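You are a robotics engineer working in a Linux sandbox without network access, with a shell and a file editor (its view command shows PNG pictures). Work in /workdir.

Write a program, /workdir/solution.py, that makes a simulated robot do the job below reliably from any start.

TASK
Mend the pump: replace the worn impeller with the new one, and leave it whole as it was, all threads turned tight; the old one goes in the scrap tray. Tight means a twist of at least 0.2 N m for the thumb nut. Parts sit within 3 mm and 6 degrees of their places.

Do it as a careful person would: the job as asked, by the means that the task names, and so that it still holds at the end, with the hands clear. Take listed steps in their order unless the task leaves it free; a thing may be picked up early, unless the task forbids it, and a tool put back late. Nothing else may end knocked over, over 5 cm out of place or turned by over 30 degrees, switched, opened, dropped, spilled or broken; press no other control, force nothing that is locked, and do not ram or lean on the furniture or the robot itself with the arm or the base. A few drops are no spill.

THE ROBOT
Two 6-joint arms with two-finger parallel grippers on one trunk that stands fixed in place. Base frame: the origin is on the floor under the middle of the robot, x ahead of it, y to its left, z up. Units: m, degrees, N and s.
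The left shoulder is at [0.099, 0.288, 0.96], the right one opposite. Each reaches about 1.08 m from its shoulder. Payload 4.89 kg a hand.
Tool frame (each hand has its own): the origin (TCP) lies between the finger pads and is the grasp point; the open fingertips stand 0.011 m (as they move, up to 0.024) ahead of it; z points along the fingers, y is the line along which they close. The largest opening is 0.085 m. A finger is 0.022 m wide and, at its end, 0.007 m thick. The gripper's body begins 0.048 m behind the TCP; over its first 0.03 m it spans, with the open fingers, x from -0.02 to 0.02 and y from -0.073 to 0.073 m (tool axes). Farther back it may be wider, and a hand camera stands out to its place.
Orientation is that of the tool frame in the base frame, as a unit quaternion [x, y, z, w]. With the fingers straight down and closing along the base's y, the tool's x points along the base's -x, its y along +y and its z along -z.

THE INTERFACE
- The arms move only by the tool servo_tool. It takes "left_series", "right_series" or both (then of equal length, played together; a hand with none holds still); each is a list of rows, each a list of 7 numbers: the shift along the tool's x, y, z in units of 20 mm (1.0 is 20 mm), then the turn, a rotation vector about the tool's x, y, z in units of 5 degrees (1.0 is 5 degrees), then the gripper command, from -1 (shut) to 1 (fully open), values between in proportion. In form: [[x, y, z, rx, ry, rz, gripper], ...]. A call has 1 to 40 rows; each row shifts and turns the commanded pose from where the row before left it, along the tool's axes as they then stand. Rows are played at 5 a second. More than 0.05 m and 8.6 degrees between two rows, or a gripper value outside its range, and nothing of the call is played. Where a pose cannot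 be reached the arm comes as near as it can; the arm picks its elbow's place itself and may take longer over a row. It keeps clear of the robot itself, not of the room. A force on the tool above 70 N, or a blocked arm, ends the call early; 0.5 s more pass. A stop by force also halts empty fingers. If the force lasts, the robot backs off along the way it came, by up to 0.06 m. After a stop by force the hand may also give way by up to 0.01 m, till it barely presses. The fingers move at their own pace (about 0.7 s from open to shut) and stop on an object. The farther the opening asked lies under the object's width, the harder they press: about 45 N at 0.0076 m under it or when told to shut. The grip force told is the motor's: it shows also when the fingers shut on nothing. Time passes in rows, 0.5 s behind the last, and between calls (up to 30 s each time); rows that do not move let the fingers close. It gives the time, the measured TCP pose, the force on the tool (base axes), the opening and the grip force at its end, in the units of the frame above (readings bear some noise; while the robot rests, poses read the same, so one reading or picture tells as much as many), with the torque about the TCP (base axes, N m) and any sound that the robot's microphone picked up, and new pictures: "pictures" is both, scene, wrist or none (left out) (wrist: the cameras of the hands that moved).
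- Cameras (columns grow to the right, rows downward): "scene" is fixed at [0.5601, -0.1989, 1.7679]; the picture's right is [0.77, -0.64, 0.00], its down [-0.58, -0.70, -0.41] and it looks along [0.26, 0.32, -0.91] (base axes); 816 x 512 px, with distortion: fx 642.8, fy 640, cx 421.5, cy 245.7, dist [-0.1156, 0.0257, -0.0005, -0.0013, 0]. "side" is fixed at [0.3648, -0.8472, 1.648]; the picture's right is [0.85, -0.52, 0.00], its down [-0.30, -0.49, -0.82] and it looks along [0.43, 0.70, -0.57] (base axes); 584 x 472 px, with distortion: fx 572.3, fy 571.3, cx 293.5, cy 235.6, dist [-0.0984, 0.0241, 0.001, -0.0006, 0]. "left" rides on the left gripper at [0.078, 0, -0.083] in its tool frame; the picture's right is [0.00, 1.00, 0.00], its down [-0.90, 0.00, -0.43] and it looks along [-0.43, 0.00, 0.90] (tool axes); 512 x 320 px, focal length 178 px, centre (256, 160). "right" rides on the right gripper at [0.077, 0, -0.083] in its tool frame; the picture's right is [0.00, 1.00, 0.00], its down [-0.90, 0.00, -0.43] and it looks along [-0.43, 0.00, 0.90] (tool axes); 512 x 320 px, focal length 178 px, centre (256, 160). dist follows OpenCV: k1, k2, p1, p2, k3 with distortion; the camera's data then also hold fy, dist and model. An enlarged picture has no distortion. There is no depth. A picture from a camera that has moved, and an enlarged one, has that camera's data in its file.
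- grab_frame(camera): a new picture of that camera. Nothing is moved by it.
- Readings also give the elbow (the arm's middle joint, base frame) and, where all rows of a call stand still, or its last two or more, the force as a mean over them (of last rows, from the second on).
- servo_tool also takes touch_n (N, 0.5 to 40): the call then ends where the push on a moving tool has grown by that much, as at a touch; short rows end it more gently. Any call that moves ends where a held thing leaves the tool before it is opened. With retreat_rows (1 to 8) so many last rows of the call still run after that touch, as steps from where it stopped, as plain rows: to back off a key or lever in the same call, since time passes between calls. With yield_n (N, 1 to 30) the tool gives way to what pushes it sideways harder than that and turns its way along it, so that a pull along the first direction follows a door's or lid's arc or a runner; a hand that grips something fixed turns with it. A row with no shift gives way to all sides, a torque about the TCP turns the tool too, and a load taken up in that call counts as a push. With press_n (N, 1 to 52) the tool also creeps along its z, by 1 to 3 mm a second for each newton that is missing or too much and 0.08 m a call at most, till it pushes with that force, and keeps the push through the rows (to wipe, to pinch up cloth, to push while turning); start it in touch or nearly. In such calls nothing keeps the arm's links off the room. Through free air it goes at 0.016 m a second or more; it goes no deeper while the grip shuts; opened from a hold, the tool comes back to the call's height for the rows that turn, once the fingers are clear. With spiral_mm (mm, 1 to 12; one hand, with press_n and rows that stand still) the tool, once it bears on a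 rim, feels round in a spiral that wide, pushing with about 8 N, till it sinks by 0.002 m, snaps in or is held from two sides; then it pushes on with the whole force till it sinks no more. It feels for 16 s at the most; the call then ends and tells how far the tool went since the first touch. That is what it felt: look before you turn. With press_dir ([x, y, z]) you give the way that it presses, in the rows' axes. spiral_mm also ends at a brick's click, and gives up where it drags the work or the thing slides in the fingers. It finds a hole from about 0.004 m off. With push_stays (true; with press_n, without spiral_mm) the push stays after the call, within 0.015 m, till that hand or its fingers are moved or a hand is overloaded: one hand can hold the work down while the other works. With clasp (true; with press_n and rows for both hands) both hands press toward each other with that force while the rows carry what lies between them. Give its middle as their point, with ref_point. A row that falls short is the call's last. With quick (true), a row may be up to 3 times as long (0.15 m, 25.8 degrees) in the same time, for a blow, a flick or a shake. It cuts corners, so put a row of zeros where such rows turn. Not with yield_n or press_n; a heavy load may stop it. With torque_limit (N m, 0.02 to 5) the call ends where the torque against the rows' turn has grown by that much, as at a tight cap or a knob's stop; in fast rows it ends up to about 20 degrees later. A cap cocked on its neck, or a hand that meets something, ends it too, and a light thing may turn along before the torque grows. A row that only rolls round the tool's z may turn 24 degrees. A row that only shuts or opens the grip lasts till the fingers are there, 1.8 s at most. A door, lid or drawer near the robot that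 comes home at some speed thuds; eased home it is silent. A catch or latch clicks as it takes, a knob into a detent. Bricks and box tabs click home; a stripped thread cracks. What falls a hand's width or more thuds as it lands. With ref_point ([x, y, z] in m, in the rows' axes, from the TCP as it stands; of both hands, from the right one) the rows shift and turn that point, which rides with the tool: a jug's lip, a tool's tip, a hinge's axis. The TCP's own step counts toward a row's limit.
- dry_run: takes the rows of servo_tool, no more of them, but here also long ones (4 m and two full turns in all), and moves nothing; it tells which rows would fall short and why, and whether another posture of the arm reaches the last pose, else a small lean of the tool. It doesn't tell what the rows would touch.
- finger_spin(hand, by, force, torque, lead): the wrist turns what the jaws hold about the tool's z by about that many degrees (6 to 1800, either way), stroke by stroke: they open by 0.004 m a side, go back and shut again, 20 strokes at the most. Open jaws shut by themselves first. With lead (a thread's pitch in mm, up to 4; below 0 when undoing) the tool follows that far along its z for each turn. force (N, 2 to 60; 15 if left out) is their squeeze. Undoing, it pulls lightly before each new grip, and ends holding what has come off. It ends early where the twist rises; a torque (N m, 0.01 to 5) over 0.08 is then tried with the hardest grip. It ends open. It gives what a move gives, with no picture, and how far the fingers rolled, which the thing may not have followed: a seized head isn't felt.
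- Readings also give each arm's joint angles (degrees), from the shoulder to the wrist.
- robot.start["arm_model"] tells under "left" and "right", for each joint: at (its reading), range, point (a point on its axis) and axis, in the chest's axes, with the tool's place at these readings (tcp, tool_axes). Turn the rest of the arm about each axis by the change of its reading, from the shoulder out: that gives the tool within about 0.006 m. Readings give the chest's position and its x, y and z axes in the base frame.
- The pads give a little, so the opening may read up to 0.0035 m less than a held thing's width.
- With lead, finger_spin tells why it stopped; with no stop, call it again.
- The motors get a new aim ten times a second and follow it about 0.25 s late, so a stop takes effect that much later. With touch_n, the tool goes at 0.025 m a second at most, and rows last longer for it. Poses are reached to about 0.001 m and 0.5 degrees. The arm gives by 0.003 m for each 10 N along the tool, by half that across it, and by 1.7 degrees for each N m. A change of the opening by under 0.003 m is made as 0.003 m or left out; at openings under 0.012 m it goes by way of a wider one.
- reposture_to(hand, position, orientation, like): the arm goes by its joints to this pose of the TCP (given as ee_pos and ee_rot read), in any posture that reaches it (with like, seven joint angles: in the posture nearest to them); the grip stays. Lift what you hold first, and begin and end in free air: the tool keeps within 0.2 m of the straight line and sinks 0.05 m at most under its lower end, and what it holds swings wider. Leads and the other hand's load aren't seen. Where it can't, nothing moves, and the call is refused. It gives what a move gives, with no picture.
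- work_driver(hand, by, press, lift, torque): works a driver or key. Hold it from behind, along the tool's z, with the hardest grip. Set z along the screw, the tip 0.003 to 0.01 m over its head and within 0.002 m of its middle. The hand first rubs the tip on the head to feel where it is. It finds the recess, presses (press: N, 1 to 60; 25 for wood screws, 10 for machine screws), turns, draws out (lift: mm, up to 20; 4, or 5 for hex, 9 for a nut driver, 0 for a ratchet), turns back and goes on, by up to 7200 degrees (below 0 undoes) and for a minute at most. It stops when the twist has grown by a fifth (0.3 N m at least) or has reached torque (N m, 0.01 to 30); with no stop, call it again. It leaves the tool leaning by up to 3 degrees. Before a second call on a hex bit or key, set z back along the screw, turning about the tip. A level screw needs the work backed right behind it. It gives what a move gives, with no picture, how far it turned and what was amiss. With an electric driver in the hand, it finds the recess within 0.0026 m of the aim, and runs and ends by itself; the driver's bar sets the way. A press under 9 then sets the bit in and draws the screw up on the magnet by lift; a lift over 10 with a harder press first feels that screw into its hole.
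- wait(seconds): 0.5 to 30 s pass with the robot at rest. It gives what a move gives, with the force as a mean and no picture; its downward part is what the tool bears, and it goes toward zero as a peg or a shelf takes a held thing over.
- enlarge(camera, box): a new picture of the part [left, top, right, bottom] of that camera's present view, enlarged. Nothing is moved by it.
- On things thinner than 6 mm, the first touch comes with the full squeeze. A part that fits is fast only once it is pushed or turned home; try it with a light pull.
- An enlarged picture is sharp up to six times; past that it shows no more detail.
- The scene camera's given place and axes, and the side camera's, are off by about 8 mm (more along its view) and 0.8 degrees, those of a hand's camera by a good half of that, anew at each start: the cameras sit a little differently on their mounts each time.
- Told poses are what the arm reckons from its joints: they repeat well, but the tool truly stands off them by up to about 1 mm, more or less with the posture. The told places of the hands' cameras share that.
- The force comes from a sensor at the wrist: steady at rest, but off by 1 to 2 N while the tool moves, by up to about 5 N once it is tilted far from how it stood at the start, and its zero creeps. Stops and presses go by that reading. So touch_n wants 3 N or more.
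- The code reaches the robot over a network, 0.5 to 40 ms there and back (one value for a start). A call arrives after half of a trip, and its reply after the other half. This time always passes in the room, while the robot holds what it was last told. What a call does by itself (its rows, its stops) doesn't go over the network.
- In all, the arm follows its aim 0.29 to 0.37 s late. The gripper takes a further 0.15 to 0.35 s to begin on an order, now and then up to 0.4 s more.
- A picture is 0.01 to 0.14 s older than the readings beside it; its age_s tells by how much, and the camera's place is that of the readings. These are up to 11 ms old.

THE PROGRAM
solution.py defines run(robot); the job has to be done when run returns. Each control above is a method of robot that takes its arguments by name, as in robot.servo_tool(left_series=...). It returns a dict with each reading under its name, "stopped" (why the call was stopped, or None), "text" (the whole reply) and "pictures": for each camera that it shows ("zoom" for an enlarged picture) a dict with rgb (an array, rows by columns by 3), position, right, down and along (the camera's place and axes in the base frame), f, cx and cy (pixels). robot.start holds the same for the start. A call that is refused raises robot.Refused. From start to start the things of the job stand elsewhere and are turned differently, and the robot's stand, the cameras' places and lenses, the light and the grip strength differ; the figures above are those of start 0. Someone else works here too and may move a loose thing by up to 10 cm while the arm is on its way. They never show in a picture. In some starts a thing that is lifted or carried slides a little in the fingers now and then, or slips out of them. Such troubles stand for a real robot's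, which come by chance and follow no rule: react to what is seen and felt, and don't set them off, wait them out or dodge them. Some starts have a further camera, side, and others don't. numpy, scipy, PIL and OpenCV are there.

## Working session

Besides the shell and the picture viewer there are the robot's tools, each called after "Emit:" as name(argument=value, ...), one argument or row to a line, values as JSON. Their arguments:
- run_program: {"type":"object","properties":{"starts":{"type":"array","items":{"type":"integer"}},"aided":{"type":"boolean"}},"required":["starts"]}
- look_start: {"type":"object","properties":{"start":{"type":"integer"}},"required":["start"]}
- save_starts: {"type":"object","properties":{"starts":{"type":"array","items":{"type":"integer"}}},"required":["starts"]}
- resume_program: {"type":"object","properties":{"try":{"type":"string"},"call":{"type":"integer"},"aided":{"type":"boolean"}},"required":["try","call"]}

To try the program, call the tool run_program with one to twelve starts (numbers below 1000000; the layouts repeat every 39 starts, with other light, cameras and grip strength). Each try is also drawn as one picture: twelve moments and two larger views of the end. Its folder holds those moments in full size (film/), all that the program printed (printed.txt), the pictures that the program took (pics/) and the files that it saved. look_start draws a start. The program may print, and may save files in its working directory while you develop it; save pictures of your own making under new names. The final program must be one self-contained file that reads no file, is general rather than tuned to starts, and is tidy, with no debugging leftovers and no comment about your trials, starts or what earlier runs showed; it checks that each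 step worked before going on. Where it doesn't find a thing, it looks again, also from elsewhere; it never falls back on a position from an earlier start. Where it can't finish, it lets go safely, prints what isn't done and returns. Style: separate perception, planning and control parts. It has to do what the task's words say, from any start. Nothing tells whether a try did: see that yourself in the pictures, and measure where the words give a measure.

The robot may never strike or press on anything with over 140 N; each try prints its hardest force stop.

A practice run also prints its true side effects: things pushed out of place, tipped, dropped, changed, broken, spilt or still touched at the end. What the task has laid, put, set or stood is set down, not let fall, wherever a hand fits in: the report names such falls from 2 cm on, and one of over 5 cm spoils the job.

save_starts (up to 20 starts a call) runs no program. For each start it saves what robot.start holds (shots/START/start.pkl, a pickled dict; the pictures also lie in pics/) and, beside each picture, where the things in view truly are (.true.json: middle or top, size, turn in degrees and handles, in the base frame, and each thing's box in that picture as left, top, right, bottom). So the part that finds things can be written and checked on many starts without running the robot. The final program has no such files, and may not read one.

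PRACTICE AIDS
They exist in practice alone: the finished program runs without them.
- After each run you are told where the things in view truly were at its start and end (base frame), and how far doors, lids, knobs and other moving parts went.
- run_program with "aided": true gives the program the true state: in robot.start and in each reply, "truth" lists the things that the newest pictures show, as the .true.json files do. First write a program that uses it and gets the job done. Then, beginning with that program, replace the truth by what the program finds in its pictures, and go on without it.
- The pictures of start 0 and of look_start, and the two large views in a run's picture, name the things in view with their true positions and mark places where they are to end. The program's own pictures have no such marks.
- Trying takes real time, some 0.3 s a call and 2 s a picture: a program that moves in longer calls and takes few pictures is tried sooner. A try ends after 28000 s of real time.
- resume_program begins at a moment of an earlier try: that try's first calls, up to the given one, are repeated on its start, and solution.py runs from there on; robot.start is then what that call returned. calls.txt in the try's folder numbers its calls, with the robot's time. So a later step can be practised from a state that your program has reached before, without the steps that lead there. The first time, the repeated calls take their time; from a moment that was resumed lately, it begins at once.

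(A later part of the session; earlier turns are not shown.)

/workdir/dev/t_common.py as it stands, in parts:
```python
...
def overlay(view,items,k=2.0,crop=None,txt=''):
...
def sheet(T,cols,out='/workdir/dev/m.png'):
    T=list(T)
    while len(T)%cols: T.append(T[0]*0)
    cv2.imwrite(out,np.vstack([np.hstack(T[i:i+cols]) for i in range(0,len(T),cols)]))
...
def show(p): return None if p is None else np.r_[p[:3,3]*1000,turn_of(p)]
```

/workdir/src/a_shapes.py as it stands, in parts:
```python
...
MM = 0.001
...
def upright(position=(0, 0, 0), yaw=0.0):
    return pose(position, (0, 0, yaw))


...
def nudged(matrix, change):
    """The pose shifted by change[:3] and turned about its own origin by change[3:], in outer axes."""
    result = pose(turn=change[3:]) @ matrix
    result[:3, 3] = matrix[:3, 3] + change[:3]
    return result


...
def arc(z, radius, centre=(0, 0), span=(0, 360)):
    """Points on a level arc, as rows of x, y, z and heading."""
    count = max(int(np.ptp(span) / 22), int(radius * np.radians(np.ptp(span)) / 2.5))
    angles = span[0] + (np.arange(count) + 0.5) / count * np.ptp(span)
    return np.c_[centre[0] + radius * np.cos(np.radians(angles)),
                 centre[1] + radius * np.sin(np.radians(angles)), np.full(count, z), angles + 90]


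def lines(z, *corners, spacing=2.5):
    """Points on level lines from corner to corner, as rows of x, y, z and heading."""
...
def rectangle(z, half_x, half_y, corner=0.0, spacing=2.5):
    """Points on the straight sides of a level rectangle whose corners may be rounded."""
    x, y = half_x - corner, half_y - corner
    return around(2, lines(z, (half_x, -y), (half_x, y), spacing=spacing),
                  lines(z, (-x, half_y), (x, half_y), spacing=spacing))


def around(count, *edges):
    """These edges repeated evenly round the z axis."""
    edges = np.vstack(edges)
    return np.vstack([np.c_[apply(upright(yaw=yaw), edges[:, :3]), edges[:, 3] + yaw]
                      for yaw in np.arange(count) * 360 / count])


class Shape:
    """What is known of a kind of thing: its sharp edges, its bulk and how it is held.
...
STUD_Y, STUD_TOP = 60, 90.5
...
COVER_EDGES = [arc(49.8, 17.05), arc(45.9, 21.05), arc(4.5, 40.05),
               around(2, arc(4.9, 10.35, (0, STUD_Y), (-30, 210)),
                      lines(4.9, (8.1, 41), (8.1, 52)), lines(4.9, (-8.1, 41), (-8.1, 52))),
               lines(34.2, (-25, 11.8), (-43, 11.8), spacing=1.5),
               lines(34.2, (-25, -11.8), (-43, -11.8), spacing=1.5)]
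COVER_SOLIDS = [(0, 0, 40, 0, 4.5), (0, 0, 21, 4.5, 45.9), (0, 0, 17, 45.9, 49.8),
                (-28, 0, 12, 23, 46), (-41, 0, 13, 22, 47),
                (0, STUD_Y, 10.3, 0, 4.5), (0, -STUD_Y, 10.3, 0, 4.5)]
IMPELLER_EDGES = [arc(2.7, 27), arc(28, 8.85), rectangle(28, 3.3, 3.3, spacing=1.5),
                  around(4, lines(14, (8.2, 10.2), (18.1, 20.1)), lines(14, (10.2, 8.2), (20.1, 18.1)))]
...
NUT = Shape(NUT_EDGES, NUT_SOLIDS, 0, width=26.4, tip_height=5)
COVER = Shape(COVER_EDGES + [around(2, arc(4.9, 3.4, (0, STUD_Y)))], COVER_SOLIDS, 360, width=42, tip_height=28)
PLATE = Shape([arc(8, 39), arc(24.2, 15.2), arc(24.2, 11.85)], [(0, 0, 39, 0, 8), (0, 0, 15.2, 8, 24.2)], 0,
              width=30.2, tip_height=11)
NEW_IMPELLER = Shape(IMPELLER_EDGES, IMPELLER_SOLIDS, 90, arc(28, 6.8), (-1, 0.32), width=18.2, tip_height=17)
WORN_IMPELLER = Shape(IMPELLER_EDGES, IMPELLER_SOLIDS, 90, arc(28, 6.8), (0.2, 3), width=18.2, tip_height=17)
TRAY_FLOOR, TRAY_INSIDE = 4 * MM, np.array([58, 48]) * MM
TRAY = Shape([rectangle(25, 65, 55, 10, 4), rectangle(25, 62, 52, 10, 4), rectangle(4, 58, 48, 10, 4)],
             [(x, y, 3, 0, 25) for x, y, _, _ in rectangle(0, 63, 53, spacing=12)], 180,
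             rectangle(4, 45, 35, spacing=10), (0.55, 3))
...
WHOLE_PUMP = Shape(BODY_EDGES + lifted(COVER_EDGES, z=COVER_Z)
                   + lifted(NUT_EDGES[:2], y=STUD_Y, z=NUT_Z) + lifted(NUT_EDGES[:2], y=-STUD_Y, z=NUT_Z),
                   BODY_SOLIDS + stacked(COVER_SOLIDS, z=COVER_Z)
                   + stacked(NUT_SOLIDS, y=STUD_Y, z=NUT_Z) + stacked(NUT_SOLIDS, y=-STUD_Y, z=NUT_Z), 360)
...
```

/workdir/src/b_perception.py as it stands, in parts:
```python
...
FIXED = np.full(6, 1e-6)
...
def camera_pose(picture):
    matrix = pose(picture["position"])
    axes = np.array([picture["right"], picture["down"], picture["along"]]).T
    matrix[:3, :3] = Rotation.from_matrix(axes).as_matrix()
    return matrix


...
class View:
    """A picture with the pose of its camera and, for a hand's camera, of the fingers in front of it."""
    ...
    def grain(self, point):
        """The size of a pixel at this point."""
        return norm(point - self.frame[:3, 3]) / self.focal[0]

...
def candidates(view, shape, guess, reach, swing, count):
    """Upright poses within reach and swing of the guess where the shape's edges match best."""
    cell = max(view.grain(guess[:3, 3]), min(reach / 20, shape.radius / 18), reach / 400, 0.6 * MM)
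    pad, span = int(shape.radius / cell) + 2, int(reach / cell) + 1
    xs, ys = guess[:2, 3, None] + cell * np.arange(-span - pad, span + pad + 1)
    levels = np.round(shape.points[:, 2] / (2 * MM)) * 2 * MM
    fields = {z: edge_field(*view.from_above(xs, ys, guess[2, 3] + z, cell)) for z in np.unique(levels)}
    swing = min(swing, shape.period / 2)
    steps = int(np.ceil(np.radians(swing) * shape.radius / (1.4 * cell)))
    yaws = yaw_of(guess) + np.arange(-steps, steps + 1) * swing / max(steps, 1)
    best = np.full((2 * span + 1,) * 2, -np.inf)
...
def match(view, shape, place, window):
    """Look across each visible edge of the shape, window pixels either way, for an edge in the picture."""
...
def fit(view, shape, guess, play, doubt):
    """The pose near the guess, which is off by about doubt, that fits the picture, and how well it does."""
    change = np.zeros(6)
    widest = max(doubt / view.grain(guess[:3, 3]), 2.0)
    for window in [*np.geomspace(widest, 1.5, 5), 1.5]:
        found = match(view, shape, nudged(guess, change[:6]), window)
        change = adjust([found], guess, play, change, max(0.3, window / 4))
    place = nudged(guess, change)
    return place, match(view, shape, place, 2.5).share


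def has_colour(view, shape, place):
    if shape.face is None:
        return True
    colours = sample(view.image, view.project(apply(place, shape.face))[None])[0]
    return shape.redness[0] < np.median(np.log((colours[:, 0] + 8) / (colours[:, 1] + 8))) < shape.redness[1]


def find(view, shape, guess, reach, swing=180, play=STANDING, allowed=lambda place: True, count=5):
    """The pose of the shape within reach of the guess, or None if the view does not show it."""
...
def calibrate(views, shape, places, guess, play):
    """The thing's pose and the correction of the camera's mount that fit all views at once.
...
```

View /workdir/dev/m.png

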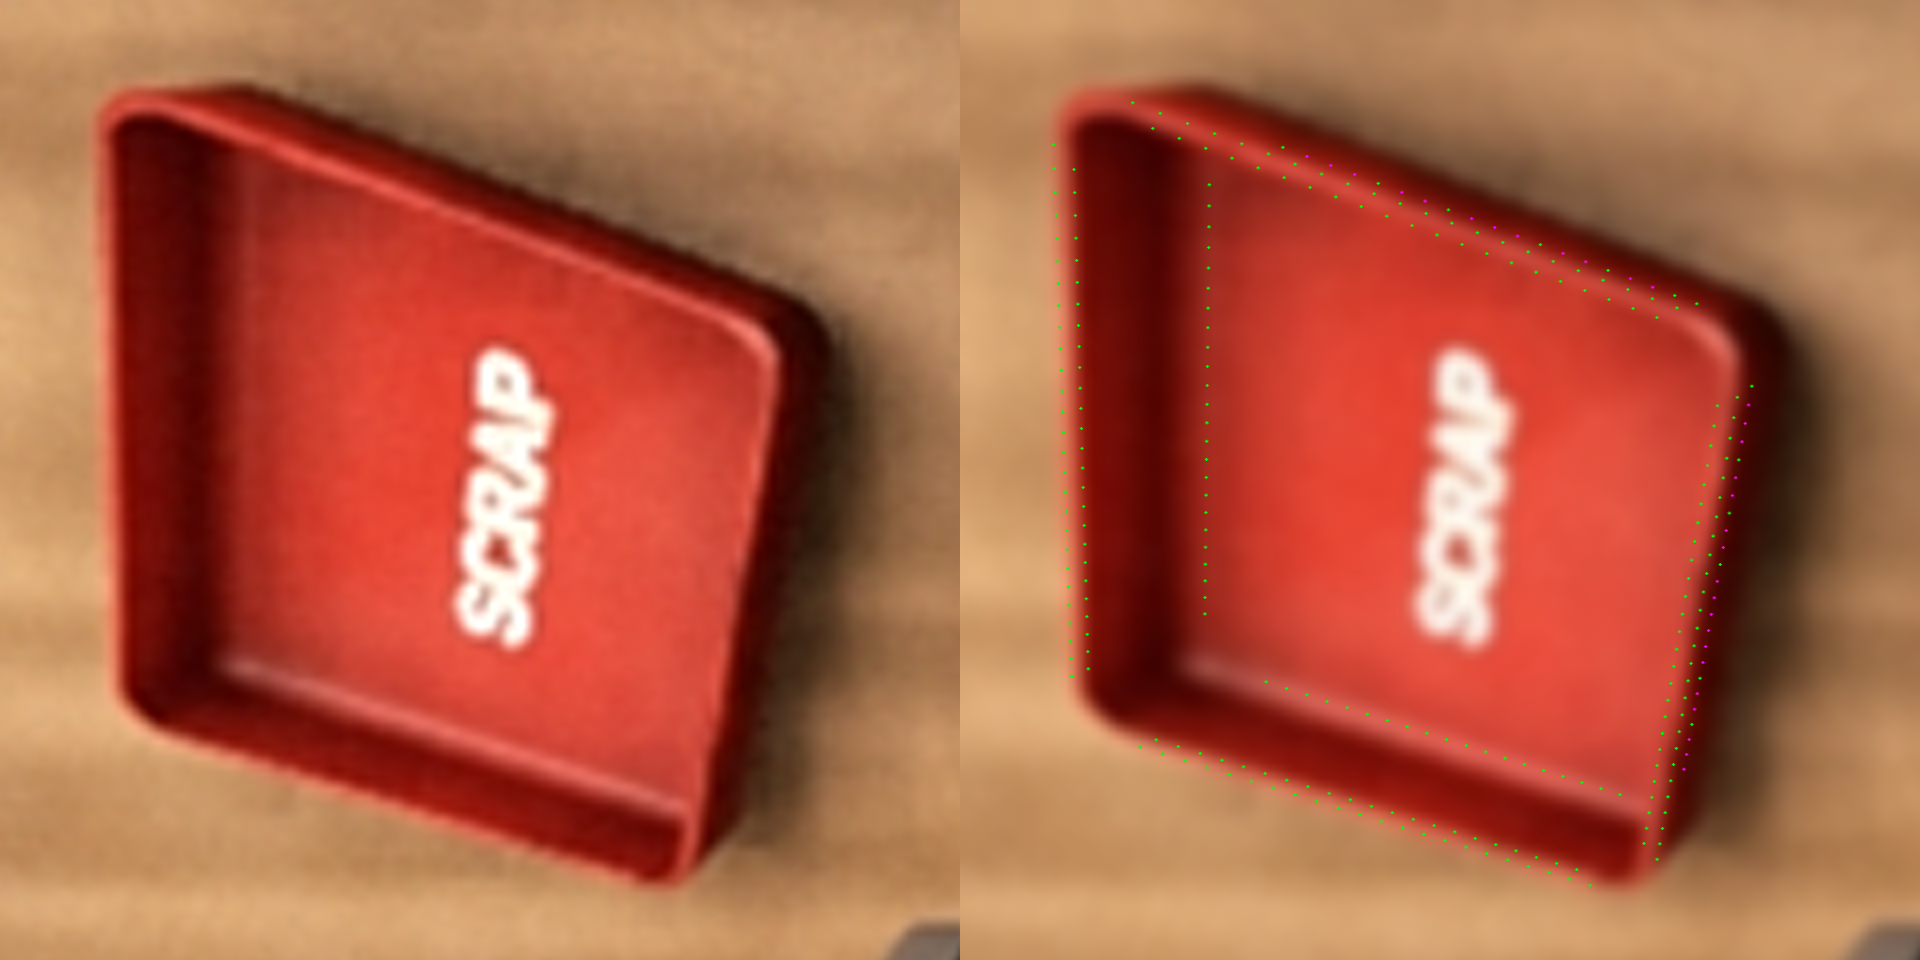

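```bash
cd /workdir; python3 - <<'E'
s=open('src/a_shapes.py').read()
s=s.replace('''lines(4.9, (-8.1, 41), (-8.1, 52))),
               lines(34.2, (-25, 11.8), (-43, 11.8), spacing=1.5),
               lines(34.2, (-25, -11.8), (-43, -11.8), spacing=1.5)]
''','''lines(4.9, (-8.1, 41), (-8.1, 52)))]
SPOUT_EDGES = [lines(34.2, (-25, y), (-43, y), spacing=1.5) for y in (-11.8, 11.8)] + [
    lines(z, (x, -4), (x, 4), spacing=1.5) for x, z in ((-44.8, 47.5), (-47.5, 47.5), (-52, 45.7))]
''')
s=s.replace("(-28, 0, 12, 23, 46), (-41, 0, 13, 22, 47),","(-26, 0, 11.8, 23, 45), (-34, 0, 11.8, 23, 45), (-41, 0, 11.8, 23, 45),")
s=s.replace("COVER = Shape(COVER_EDGES + [around(2, arc(4.9, 3.4, (0, STUD_Y)))], COVER_SOLIDS, 360, width=42, tip_height=28)",
"COVER = Shape(COVER_EDGES + SPOUT_EDGES + [around(2, arc(4.9, 3.4, (0, STUD_Y)))], COVER_SOLIDS, 360,\n              width=42, tip_height=28)")
s=s.replace("[rectangle(25, 65, 55, 10, 4), rectangle(25, 62, 52, 10, 4), rectangle(4, 58, 48, 10, 4)]","[rectangle(25, 64.7, 54.7, 10, 4), rectangle(25, 62, 52, 10, 4), rectangle(5, 61, 51, 10, 6)]")
s=s.replace("rectangle(0, 63, 53, spacing=12)]","rectangle(0, 63.5, 53.5, spacing=4)]").replace("(x, y, 3, 0, 25)","(x, y, 2.4, 0, 25)")
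open('src/a_shapes.py','w').write(s)
E
cat > dev/t3.py <<'E'
exec(open('/workdir/dev/t_common.py').read())
def load(n,mount=np.eye(4)):
    d=pickle.load(open(f'/workdir/data/s1/{n}.pkl','rb')); tool=np.eye(4); tool[:3,:3]=d['R']; tool[:3,3]=d['p']
    return View(d['pic'],camera_pose(d['pic'])@mount,tool,d['gap'])
V=[load(n) for n in ['pump_0','pump_80','pump_160','pump_-80','pump_-160','full0']]
g=upright((0.845,0.05,0.725),2); t=time.time()
PL=[find(v,WHOLE_PUMP,g,0.035,12,np.array([.02,.02,.02,.7,.7,10]),count=2) for v in V]
for v,p in zip(V,PL): print(show(p),match(v,WHOLE_PUMP,p,2.5).share,v.faintest)
place,mount,q=calibrate(V,WHOLE_PUMP,PL,g,STANDING); print(show(place),show(mount),q,time.time()-t)
T=[]
P=lambda x,y,z,yaw=0:upright((x/1000,y/1000,z/1000),yaw)
for n,shape,g in [('pump_0',NUT,P(835,121,801)),('pump_80',NUT,P(835,1,801)),('cover_0',COVER,P(835,61,796)),('cover_90',COVER,P(835,61,796)),('cover_in',COVER,P(835,61,796)),('covert_0',COVER,P(720,280,725)),('plate_0',PLATE,P(835,61,787)),('plate_in',PLATE,P(835,61,787)),('platet_0',PLATE,P(720,420,725)),
   ('old_0',WORN_IMPELLER,P(835,61,776.8)),('old_90',WORN_IMPELLER,P(835,61,776.8)),('oldt_0',WORN_IMPELLER,P(690,100,725)),('new_0',NEW_IMPELLER,P(673,-89,725)),('new_in',NEW_IMPELLER,P(835,61,776.8)),('nut_0',NUT,P(799,360,725)),('nut_90',NUT,P(799,360,725)),('full0',TRAY,P(850,-150,725)),('full0',NEW_IMPELLER,P(673,-89,725))]:
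    v=load(n,mount); t=time.time(); starts,cell=candidates(v,shape,nudged(g,np.array([.008,-.006,0,0,0,0])),0.02,180,4); R=[fit(v,shape,s,STANDING,1.2*cell) for s in starts]; t=time.time()-t
    p=max(R,key=lambda r:r[1])[0]; p2,q2=fit(v,shape,p,LOOSE,0.001)
    print(n,f'{t:.2f}s',show(p),[round(float(q),2) for _,q in R],has_colour(v,shape,p),'loose',show(p2),round(q2,2),round(v.faintest,1))
    T.append(overlay(v,[(shape,p)],1,txt=n))
print('in hand')
for n,shape,dz in [('cover_hand1',COVER,51),('plate_hand1',PLATE,35),('old_hand1',WORN_IMPELLER,41.2),('new_hand',NEW_IMPELLER,41.2),('nut_hand',NUT,33),('nut_over',NUT,33)]:
    v=load(n,mount); g=upright(v.tool[:3,3]-[0,0,dz/1000]+[0.0003,0.0009,0])
    for ch in ([0,0,0,0,0,0],[.002,0,0,0,0,0],[0,0,.003,0,0,0],[0,0,0,0,5,0],[-.003,0,-.003,0,-6,3],[.005,0,-.005,0,10,3]):
        p,q=fit(v,shape,nudged(g,np.array(ch,float)),IN_FINGERS,0.004); print(n,ch,show(p)-show(g),round(q,2))
        if not any(ch): T.append(overlay(v,[(shape,p)],1,txt=n))
sheet(T,4)
E
python3 dev/t3.py
```

```text
[832.42  60.5  730.27  -0.1   -0.22   0.15] 0.8394160583941606 3.4252973
[835.72  58.01 730.31   0.11  -0.32   0.12] 0.8552971576227391 3.5363526
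[838.88  61.13 730.45   0.2   -0.13   0.25] 0.857487922705314 3.4855075
[834.09  64.09 730.11  -0.08  -0.01   0.18] 0.8386167146974063 3.4639132
[838.33  62.91 730.23   0.15  -0.02   0.19] 0.8935064935064935 3.2659066
[833.3   59.81 730.02  -0.09  -0.29   0.2 ] 0.8127659574468085 3.3768437
[835.37  61.22 725.     0.01  -0.02  -0.06] [1.23 0.92 6.12 0.15 0.01 0.27] 0.8438721961266542 3.0893008708953857
pump_0 0.06s [835.32 121.28 801.    -0.     0.     0.  ] [0.76, 0.29, 0.17, 0.06] True loose [835.   121.27 800.89  -0.13   1.13  -0.  ] 0.8 3.4
pump_80 0.06s [835.02   0.99 801.     0.     0.     0.  ] [0.83, 0.22, 0.24, 0.25] True loose [835.03   1.05 800.3    0.36   0.28   0.  ] 0.83 3.5
cover_0 4.50s [834.98  60.47 796.09  -0.    -0.     0.16] [0.74, 0.22, 0.19, 0.14] True loose [834.84  60.52 796.63   0.03  -0.02   0.18] 0.77 3.3
cover_90 4.67s [835.05  60.93 796.06   0.    -0.     0.24] [0.81, 0.23, 0.17, 0.22] True loose [835.05  60.9  796.32   0.02  -0.02   0.24] 0.8 3.6
cover_in 4.54s [835.24  60.91 796.13  -0.     0.     0.18] [0.69, 0.18, 0.21, 0.17] True loose [834.85  60.91 796.89  -0.01   0.02   0.17] 0.78 3.1
covert_0 4.54s [720.36 280.28 725.09  -0.    -0.     0.15] [0.88, 0.26, 0.23, 0.27] True loose [720.22 280.29 725.56   0.01   0.     0.16] 0.89 2.9
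plate_0 0.07s [835.4   61.13 787.    -0.    -0.     0.38] [0.96, 0.24, 0.21, 0.21] True loose [835.34  61.12 787.36  -0.16  -0.2    0.37] 0.98 3.2
plate_in 0.07s [837.37  60.75 786.99  -0.     0.     3.83] [0.63, 0.22, 0.18, 0.16] True loose [836.63  60.81 788.2   -0.     0.04   3.84] 0.88 3.1
platet_0 0.08s [720.36 421.19 725.    -0.    -0.     0.16] [0.88, 0.28, 0.21, 0.23] True loose [720.24 421.13 725.3   -0.1   -0.22   0.16] 0.93 2.8
old_0 0.20s [835.3   61.25 776.81  -0.     0.    -0.06] [0.89, 0.2, 0.13, 0.19] True loose [835.12  61.25 777.32  -0.11   0.15  -0.09] 0.86 3.3
old_90 0.20s [835.27  61.14 776.8   -0.     0.    -0.03] [0.79, 0.21, 0.14, 0.21] True loose [835.6   61.9  774.64   0.59  -0.25  -0.03] 0.87 3.6
oldt_0 0.18s [689.99 100.52 725.04   0.    -0.     0.19] [0.89, 0.18, 0.2, 0.25] True loose [689.66 100.66 726.08   0.12  -0.09   0.22] 0.89 2.6
new_0 0.20s [673.86 -88.94 725.09   0.     0.   -26.47] [0.98, 0.27, 0.23, 0.18] True loose [673.73 -88.83 725.86   0.02  -0.21 -26.43] 0.97 2.6
new_in 0.19s [835.31  60.86 776.84  -0.    -0.    -0.69] [0.94, 0.3, 0.21, 0.23] True loose [835.17  60.83 777.34  -0.14  -0.33  -0.7 ] 0.94 3.2
nut_0 0.06s [799.16 360.42 725.     0.     0.    -0.  ] [0.83, 0.42, 0.09, 0.24] True loose [799.01 360.03 725.69  -1.03  -0.34  -0.01] 0.88 2.4
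nut_90 0.06s [799.11 360.58 725.    -0.    -0.     0.  ] [0.95, 0.21, 0.33, 0.38] True loose [799.17 360.49 725.08  -0.19  -0.21   0.01] 0.94 2.5
full0 0.38s [ 855.91 -155.11  725.01   -0.     -0.    -23.44] [0.73, 0.63, 0.45, 0.51] True loose [ 855.93 -154.65  725.26   -0.74   -0.45  -23.13] 0.68 3.4
full0 0.09s [674.01 -88.54 725.     0.    -0.   -16.1 ] [0.76, 0.46, 0.18, 0.23] True loose [674.22 -88.24 725.08   0.33  -1.72 -16.4 ] 0.8 3.4
in hand
cover_hand1 [0, 0, 0, 0, 0, 0] [-0.3  -0.11  0.94  0.01  0.08  0.19] 0.74
cover_hand1 [0.002, 0, 0, 0, 0, 0] [-0.28 -0.12  0.93  0.    0.07  0.19] 0.74
cover_hand1 [0, 0, 0.003, 0, 0, 0] [-0.32 -0.11  0.97  0.01  0.08  0.2 ] 0.75
cover_hand1 [0, 0, 0, 0, 5, 0] [-0.22 -0.13  0.56 -0.04  0.74  0.07] 0.61
cover_hand1 [-0.003, 0, -0.003, 0, -6, 3] [-2.06 -0.09 -2.65 -0.06 -7.31  2.44] 0.17
cover_hand1 [0.005, 0, -0.005, 0, 10, 3] [ 4.64  0.06 -6.5  -0.05  9.35  3.01] 0.17
plate_hand1 [0, 0, 0, 0, 0, 0] [-0.8  -0.11  0.98  0.   -0.55  0.01] 0.61
plate_hand1 [0.002, 0, 0, 0, 0, 0] [-0.72 -0.09  0.91 -0.   -0.57  0.  ] 0.58
plate_hand1 [0, 0, 0.003, 0, 0, 0] [-0.84 -0.11  1.04  0.   -0.52 -0.01] 0.61
plate_hand1 [0, 0, 0, 0, 5, 0] [-0.8  -0.04  1.31 -0.05  0.1   0.36] 0.67
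plate_hand1 [-0.003, 0, -0.003, 0, -6, 3] [-2.59 -0.09 -1.69 -0.1  -9.65  2.95] 0.26
plate_hand1 [0.005, 0, -0.005, 0, 10, 3] [ 4.96  0.06 -5.21 -0.01 10.01  3.09] 0.26
old_hand1 [0, 0, 0, 0, 0, 0] [-0.4   0.12  0.03 -0.    0.09  0.05] 0.8
old_hand1 [0.002, 0, 0, 0, 0, 0] [-0.35  0.12  0.03  0.   -0.06  0.08] 0.8
old_hand1 [0, 0, 0.003, 0, 0, 0] [-0.4   0.11  0.23  0.   -0.32  0.07] 0.81
old_hand1 [0, 0, 0, 0, 5, 0] [-0.55  0.13 -0.35 -0.01  1.35 -0.11] 0.78
old_hand1 [-0.003, 0, -0.003, 0, -6, 3] [-1.67 -0.01 -2.66  0.   -6.24  3.02] 0.17
old_hand1 [0.005, 0, -0.005, 0, 10, 3] [ 5.74  0.02 -4.97 -0.2   9.71  5.16] 0.14
new_hand [0, 0, 0, 0, 0, 0] [-1.6  -0.25  0.77 -0.01  1.64 -0.81] 0.78
new_hand [0.002, 0, 0, 0, 0, 0] [-0.28 -0.05 -0.18  0.01  0.25 -0.45] 0.68
new_hand [0, 0, 0.003, 0, 0, 0] [-2.3   0.03  2.21 -0.    1.04 -0.32] 0.75
new_hand [0, 0, 0, 0, 5, 0] [-1.76 -0.24  0.17  0.04  3.25 -0.76] 0.78
new_hand [-0.003, 0, -0.003, 0, -6, 3] [-1.24 -0.01 -3.2  -0.03 -5.81  2.48] 0.22
new_hand [0.005, 0, -0.005, 0, 10, 3] [ 3.9   0.08 -4.95  0.09  9.39  1.82] 0.22
nut_hand [0, 0, 0, 0, 0, 0] [-1.55 -0.   -0.12  0.    0.18 -0.  ] 0.95
nut_hand [0.002, 0, 0, 0, 0, 0] [-1.4  -0.02 -0.27  0.    0.02 -0.  ] 0.95
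nut_hand [0, 0, 0.003, 0, 0, 0] [-1.79  0.04  0.12  0.    0.4   0.  ] 0.95
nut_hand [0, 0, 0, 0, 5, 0] [-1.78  0.02  0.07 -0.    0.47  0.01] 0.95
nut_hand [-0.003, 0, -0.003, 0, -6, 3] [-3.49  0.03 -3.57 -0.01 -5.77  2.83] 0.21
nut_hand [0.005, 0, -0.005, 0, 10, 3] [ 4.9   0.04 -5.94  0.   10.77  3.14] 0.16
nut_over [0, 0, 0, 0, 0, 0] [-0.58  0.26  1.45 -0.06  0.02  0.02] 0.93
nut_over [0.002, 0, 0, 0, 0, 0] [-0.19  0.18  1.86 -0.04 -0.31 -0.03] 0.91
nut_over [0, 0, 0.003, 0, 0, 0] [-0.09  0.15  1.99 -0.04 -0.37 -0.03] 0.91
nut_over [0, 0, 0, 0, 5, 0] [-1.25  0.25  1.19 -0.05  3.37  0.51] 0.63
nut_over [-0.003, 0, -0.003, 0, -6, 3] [-2.24  0.04 -2.34  0.01 -5.8   3.05] 0.16
nut_over [0.005, 0, -0.005, 0, 10, 3] [ 4.37 -0.02 -4.4   0.01 10.04  2.94] 0.26
```

View /workdir/dev/m.png

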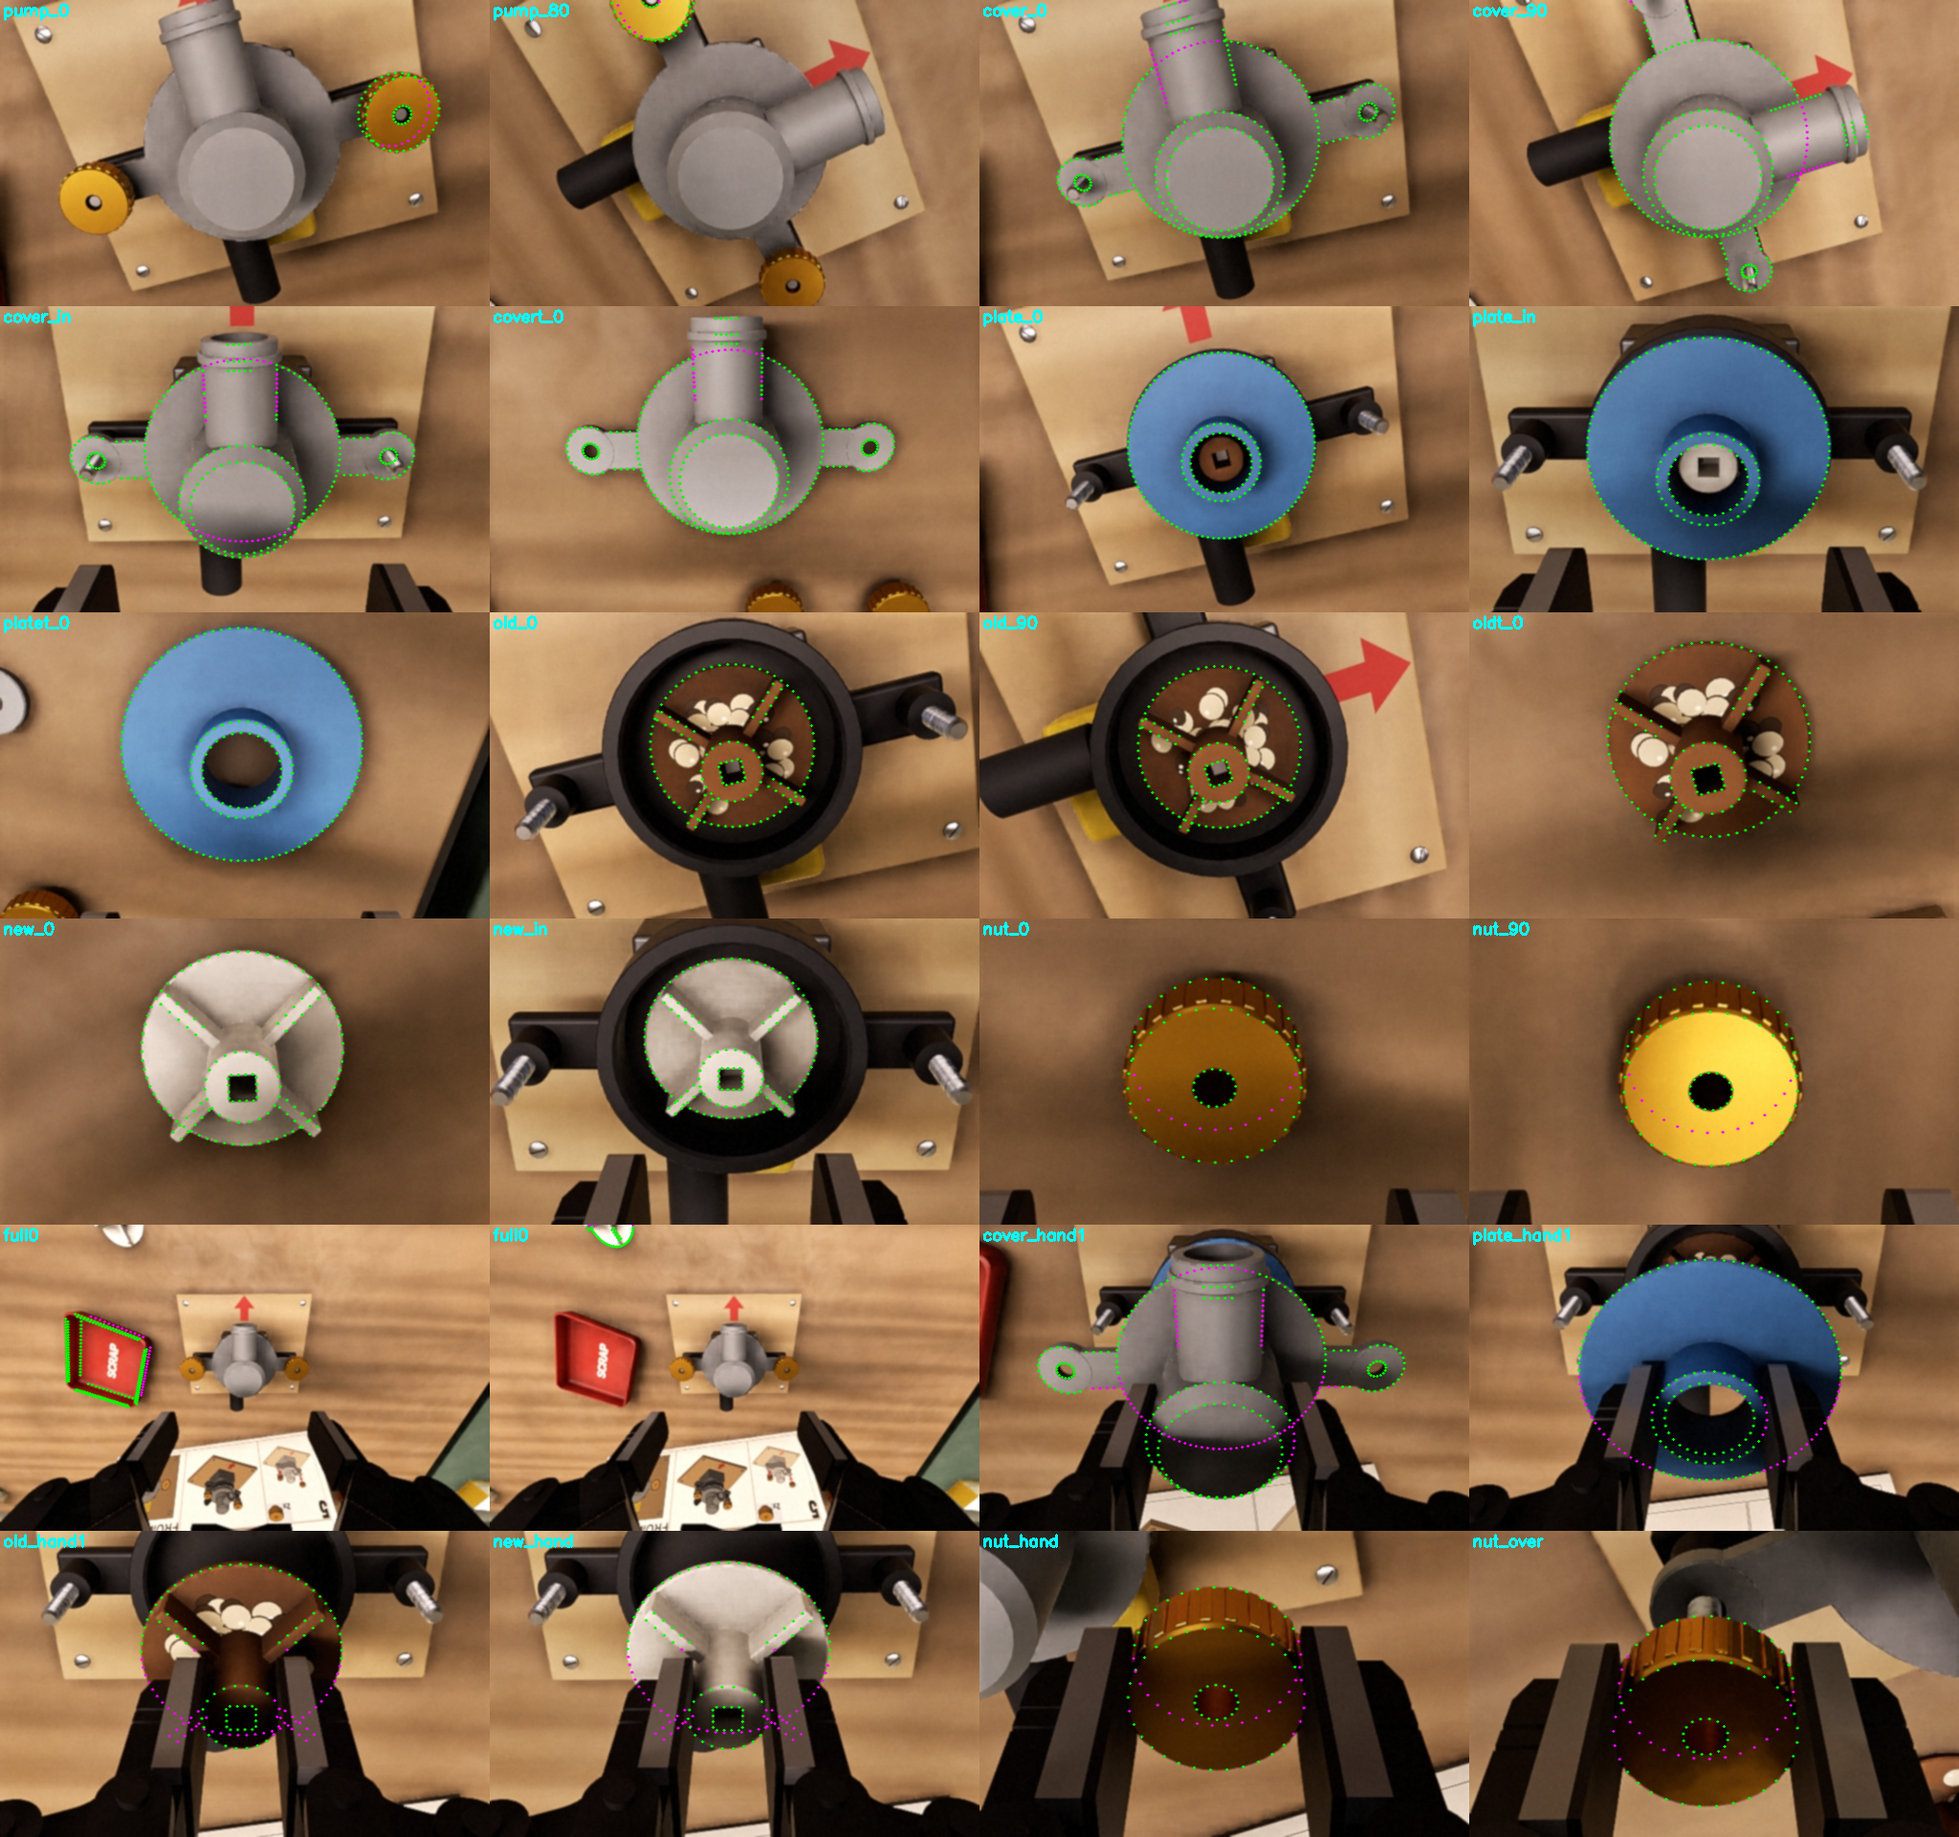

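```bash
cd /workdir; python3 - <<'E'
s=open('src/a_shapes.py').read()
s=s.replace("IMPELLER_EDGES = [arc(2.7, 27), arc(28, 8.85),","IMPELLER_EDGES = [arc(0, 27), arc(2.7, 27), arc(28, 8.85),")
s=s.replace("PLATE = Shape([arc(8, 39), arc(24.2, 15.2), arc(24.2, 11.85)], [(0, 0, 39, 0, 8), (0, 0, 15.2, 8, 24.2)], 0,\n              width=30.2, tip_height=11)",
"PLATE = Shape([arc(5, 39), arc(8, 39), arc(24.2, 15.2), arc(24.2, 11.85)],\n              [(0, 0, 33, 0, 5), (0, 0, 39, 5, 8), (0, 0, 15.2, 8, 24.2)], 0, width=30.2, tip_height=11)")
open('src/a_shapes.py','w').write(s)
s=open('src/b_perception.py').read()
s=s.replace("cell = max(view.grain(guess[:3, 3]), min(reach / 20, shape.radius / 18), reach / 400, 0.6 * MM)","cell = max(view.grain(guess[:3, 3]), min(reach / 20, shape.radius / 18), shape.radius / 40, reach / 400)")
s=s.replace('''    widest = max(doubt / view.grain(guess[:3, 3]), 2.0)
    for window in [*np.geomspace(widest, 1.5, 5), 1.5]:
        found = match(view, shape, nudged(guess, change[:6]), window)
''','''    if not shape.period:
        play = np.r_[play[:5], FIXED[5]]
    for window in np.geomspace(max(doubt / view.grain(guess[:3, 3]), 2.0), 1.5, 8):
        found = match(view, shape, nudged(guess, change), window)
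''')
open('src/b_perception.py','w').write(s)
E
python3 dev/t3.py | tail -56
python3 - <<'E'
import pickle,cv2,numpy as np
T=[]
for n,b in [('new_hand',(130,20,390,180)),('plate_hand1',(110,20,370,180)),('cover_hand1',(40,20,300,180)),('old_hand1',(130,20,390,180))]:
    im=pickle.load(open(f'/workdir/data/s1/{n}.pkl','rb'))['pic']['rgb'][b[1]:b[3],b[0]:b[2],::-1]
    T.append(cv2.resize(im,None,fx=3.7,fy=3.7,interpolation=cv2.INTER_CUBIC))
cv2.imwrite('/workdir/dev/m1.png',np.vstack([np.hstack(T[:2]),np.hstack(T[2:])]))
E
```

```text
[835.37  61.22 725.     0.01  -0.02  -0.06] [1.23 0.91 6.12 0.15 0.01 0.27] 0.8444063632287092 1.4432587623596191
pump_0 0.06s [835.33 121.27 801.    -0.     0.    -0.  ] [0.79, 0.29, 0.2, 0.06] True loose [835.   121.26 800.9   -0.13   1.14   0.  ] 0.8 3.4
pump_80 0.06s [835.03   0.99 801.     0.     0.     0.  ] [0.83, 0.15, 0.24, 0.25] True loose [835.24   1.   799.99   0.26  -0.27   0.  ] 0.8 3.5
cover_0 1.32s [834.97  60.47 796.09  -0.    -0.     0.18] [0.74, 0.16, 0.18, 0.1] True loose [834.84  60.51 796.63   0.02  -0.02   0.18] 0.77 3.3
cover_90 1.33s [835.05  60.94 796.06   0.    -0.     0.22] [0.81, 0.16, 0.15, 0.17] True loose [835.04  60.9  796.32   0.03  -0.02   0.25] 0.79 3.6
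cover_in 1.31s [835.23  60.91 796.13  -0.     0.     0.16] [0.7, 0.21, 0.17, 0.13] True loose [834.85  60.91 796.89  -0.01   0.03   0.17] 0.78 3.1
covert_0 1.30s [720.36 280.28 725.09  -0.    -0.     0.15] [0.88, 0.24, 0.23, 0.15] True loose [720.23 280.29 725.55   0.01  -0.     0.16] 0.89 2.9
plate_0 0.10s [835.3   61.16 787.08  -0.    -0.    -0.  ] [0.96, 0.22, 0.22, 0.19] True loose [835.26  61.15 787.53  -0.11  -0.11  -0.  ] 0.97 3.2
plate_in 0.09s [837.29  60.76 787.14  -0.    -0.    -0.  ] [0.63, 0.36, 0.19, 0.19] True loose [836.64  60.81 788.21  -0.03   0.1    0.  ] 0.76 3.1
platet_0 0.09s [720.31 421.16 725.07  -0.    -0.    -0.  ] [0.86, 0.33, 0.24, 0.14] True loose [720.2  421.12 725.39  -0.11  -0.15   0.  ] 0.87 2.8
old_0 0.24s [835.3   61.24 776.81  -0.    -0.    -0.06] [0.86, 0.29, 0.21, 0.15] True loose [835.28  61.2  776.91  -0.15   0.    -0.08] 0.86 3.3
old_90 0.24s [835.28  61.16 776.79  -0.     0.    -0.03] [0.77, 0.21, 0.25, 0.18] True loose [835.61  61.94 774.58   0.66  -0.24  -0.03] 0.85 3.6
oldt_0 0.25s [690.02 100.5  725.02  -0.    -0.     0.19] [0.87, 0.25, 0.22, 0.16] True loose [689.9  100.62 725.68   0.1   -0.34   0.24] 0.88 2.6
new_0 0.24s [673.9  -88.95 725.09   0.    -0.   -26.44] [0.94, 0.26, 0.2, 0.22] True loose [673.75 -88.85 725.84  -0.01  -0.26 -26.42] 0.91 2.6
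new_in 0.25s [835.36  60.85 776.83  -0.    -0.    -0.69] [0.86, 0.34, 0.29, 0.16] True loose [835.32  60.82 777.07  -0.15  -0.41  -0.7 ] 0.86 3.2
nut_0 0.07s [799.16 360.41 725.     0.     0.    -0.  ] [0.82, 0.33, 0.09, 0.24] True loose [799.   360.03 725.71  -1.01  -0.33  -0.  ] 0.88 2.4
nut_90 0.07s [799.11 360.58 725.    -0.    -0.     0.  ] [0.92, 0.27, 0.36, 0.3] True loose [799.19 360.54 725.01  -0.12  -0.28  -0.  ] 0.94 2.5
full0 0.36s [ 855.91 -155.11  725.01   -0.     -0.    -23.45] [0.74, 0.61, 0.45, 0.54] True loose [ 855.92 -154.61  725.3    -0.73   -0.45  -23.14] 0.68 3.4
full0 0.11s [673.83 -88.95 725.     0.     0.   -14.28] [0.72, 0.61, 0.41, 0.28] True loose [673.33 -90.08 724.07   1.2    2.92 -13.48] 0.68 3.4
in hand
cover_hand1 [0, 0, 0, 0, 0, 0] [-0.31 -0.12  0.94  0.01  0.08  0.2 ] 0.73
cover_hand1 [0.002, 0, 0, 0, 0, 0] [-0.28 -0.12  0.92  0.01  0.07  0.19] 0.73
cover_hand1 [0, 0, 0.003, 0, 0, 0] [-0.33 -0.11  0.98  0.02  0.08  0.2 ] 0.74
cover_hand1 [0, 0, 0, 0, 5, 0] [-0.3  -0.13  0.54 -0.06  1.44  0.03] 0.55
cover_hand1 [-0.003, 0, -0.003, 0, -6, 3] [-2.01 -0.12 -2.71 -0.08 -7.37  2.43] 0.17
cover_hand1 [0.005, 0, -0.005, 0, 10, 3] [ 3.63 -0.03 -5.43  0.04  8.44  2.37] 0.22
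plate_hand1 [0, 0, 0, 0, 0, 0] [-0.59 -0.08  1.17 -0.02  0.16  0.  ] 0.71
plate_hand1 [0.002, 0, 0, 0, 0, 0] [-0.57 -0.08  1.15 -0.02  0.16  0.  ] 0.71
plate_hand1 [0, 0, 0.003, 0, 0, 0] [-0.6  -0.07  1.2  -0.01  0.19  0.  ] 0.7
plate_hand1 [0, 0, 0, 0, 5, 0] [-0.59 -0.07  1.18 -0.02  0.24 -0.  ] 0.7
plate_hand1 [-0.003, 0, -0.003, 0, -6, 3] [-3.4  -0.02 -0.73 -0.08 -9.11  3.  ] 0.25
plate_hand1 [0.005, 0, -0.005, 0, 10, 3] [ 5.01  0.06 -5.25 -0.   10.01  3.  ] 0.19
old_hand1 [0, 0, 0, 0, 0, 0] [-0.26  0.13  0.15  0.01 -0.53  0.11] 0.77
old_hand1 [0.002, 0, 0, 0, 0, 0] [-0.23  0.14  0.18  0.01 -0.69  0.12] 0.75
old_hand1 [0, 0, 0.003, 0, 0, 0] [-0.27  0.12  0.34  0.   -0.86  0.1 ] 0.77
old_hand1 [0, 0, 0, 0, 5, 0] [-0.42  0.15 -0.27 -0.    0.87 -0.06] 0.72
old_hand1 [-0.003, 0, -0.003, 0, -6, 3] [-0.02  0.09 -0.14  0.07 -5.54  3.99] 0.45
old_hand1 [0.005, 0, -0.005, 0, 10, 3] [ 0.16 -0.13 -3.79 -0.11  9.51  4.06] 0.46
new_hand [0, 0, 0, 0, 0, 0] [-0.52 -0.39  0.81  0.03 -0.84 -1.06] 0.77
new_hand [0.002, 0, 0, 0, 0, 0] [-0.48 -0.39  0.73  0.03 -0.82 -1.06] 0.77
new_hand [0, 0, 0.003, 0, 0, 0] [-0.65 -0.39  1.64  0.04 -1.81 -1.1 ] 0.75
new_hand [0, 0, 0, 0, 5, 0] [-0.54 -0.36 -0.43  0.07  1.79 -1.34] 0.77
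new_hand [-0.003, 0, -0.003, 0, -6, 3] [ 0.24 -0.1  -0.73  0.02 -6.09  3.54] 0.49
new_hand [0.005, 0, -0.005, 0, 10, 3] [ 3.45  0.17 -4.4   0.09  9.48  1.93] 0.22
nut_hand [0, 0, 0, 0, 0, 0] [-1.56 -0.   -0.12  0.    0.19 -0.  ] 0.95
nut_hand [0.002, 0, 0, 0, 0, 0] [-1.39 -0.02 -0.28  0.    0.01 -0.  ] 0.95
nut_hand [0, 0, 0.003, 0, 0, 0] [-1.8   0.04  0.12  0.    0.41 -0.  ] 0.95
nut_hand [0, 0, 0, 0, 5, 0] [-1.8   0.03  0.09 -0.    0.49 -0.  ] 0.96
nut_hand [-0.003, 0, -0.003, 0, -6, 3] [-3.45  0.14 -3.92 -0.   -5.47  3.  ] 0.21
nut_hand [0.005, 0, -0.005, 0, 10, 3] [ 4.91  0.04 -5.94  0.02 10.75  3.  ] 0.16
nut_over [0, 0, 0, 0, 0, 0] [-0.65  0.29  1.39 -0.06  0.1  -0.  ] 0.93
nut_over [0.002, 0, 0, 0, 0, 0] [-0.18  0.17  1.87 -0.04 -0.33 -0.  ] 0.93
nut_over [0, 0, 0.003, 0, 0, 0] [-0.07  0.14  2.   -0.04 -0.38 -0.  ] 0.93
nut_over [0, 0, 0, 0, 5, 0] [-1.32  0.26  1.15 -0.03  3.46 -0.  ] 0.67
nut_over [-0.003, 0, -0.003, 0, -6, 3] [-2.26  0.05 -2.33  0.01 -5.75  3.  ] 0.17
nut_over [0.005, 0, -0.005, 0, 10, 3] [ 4.32 -0.03 -4.45  0.   10.08  3.  ] 0.21
```

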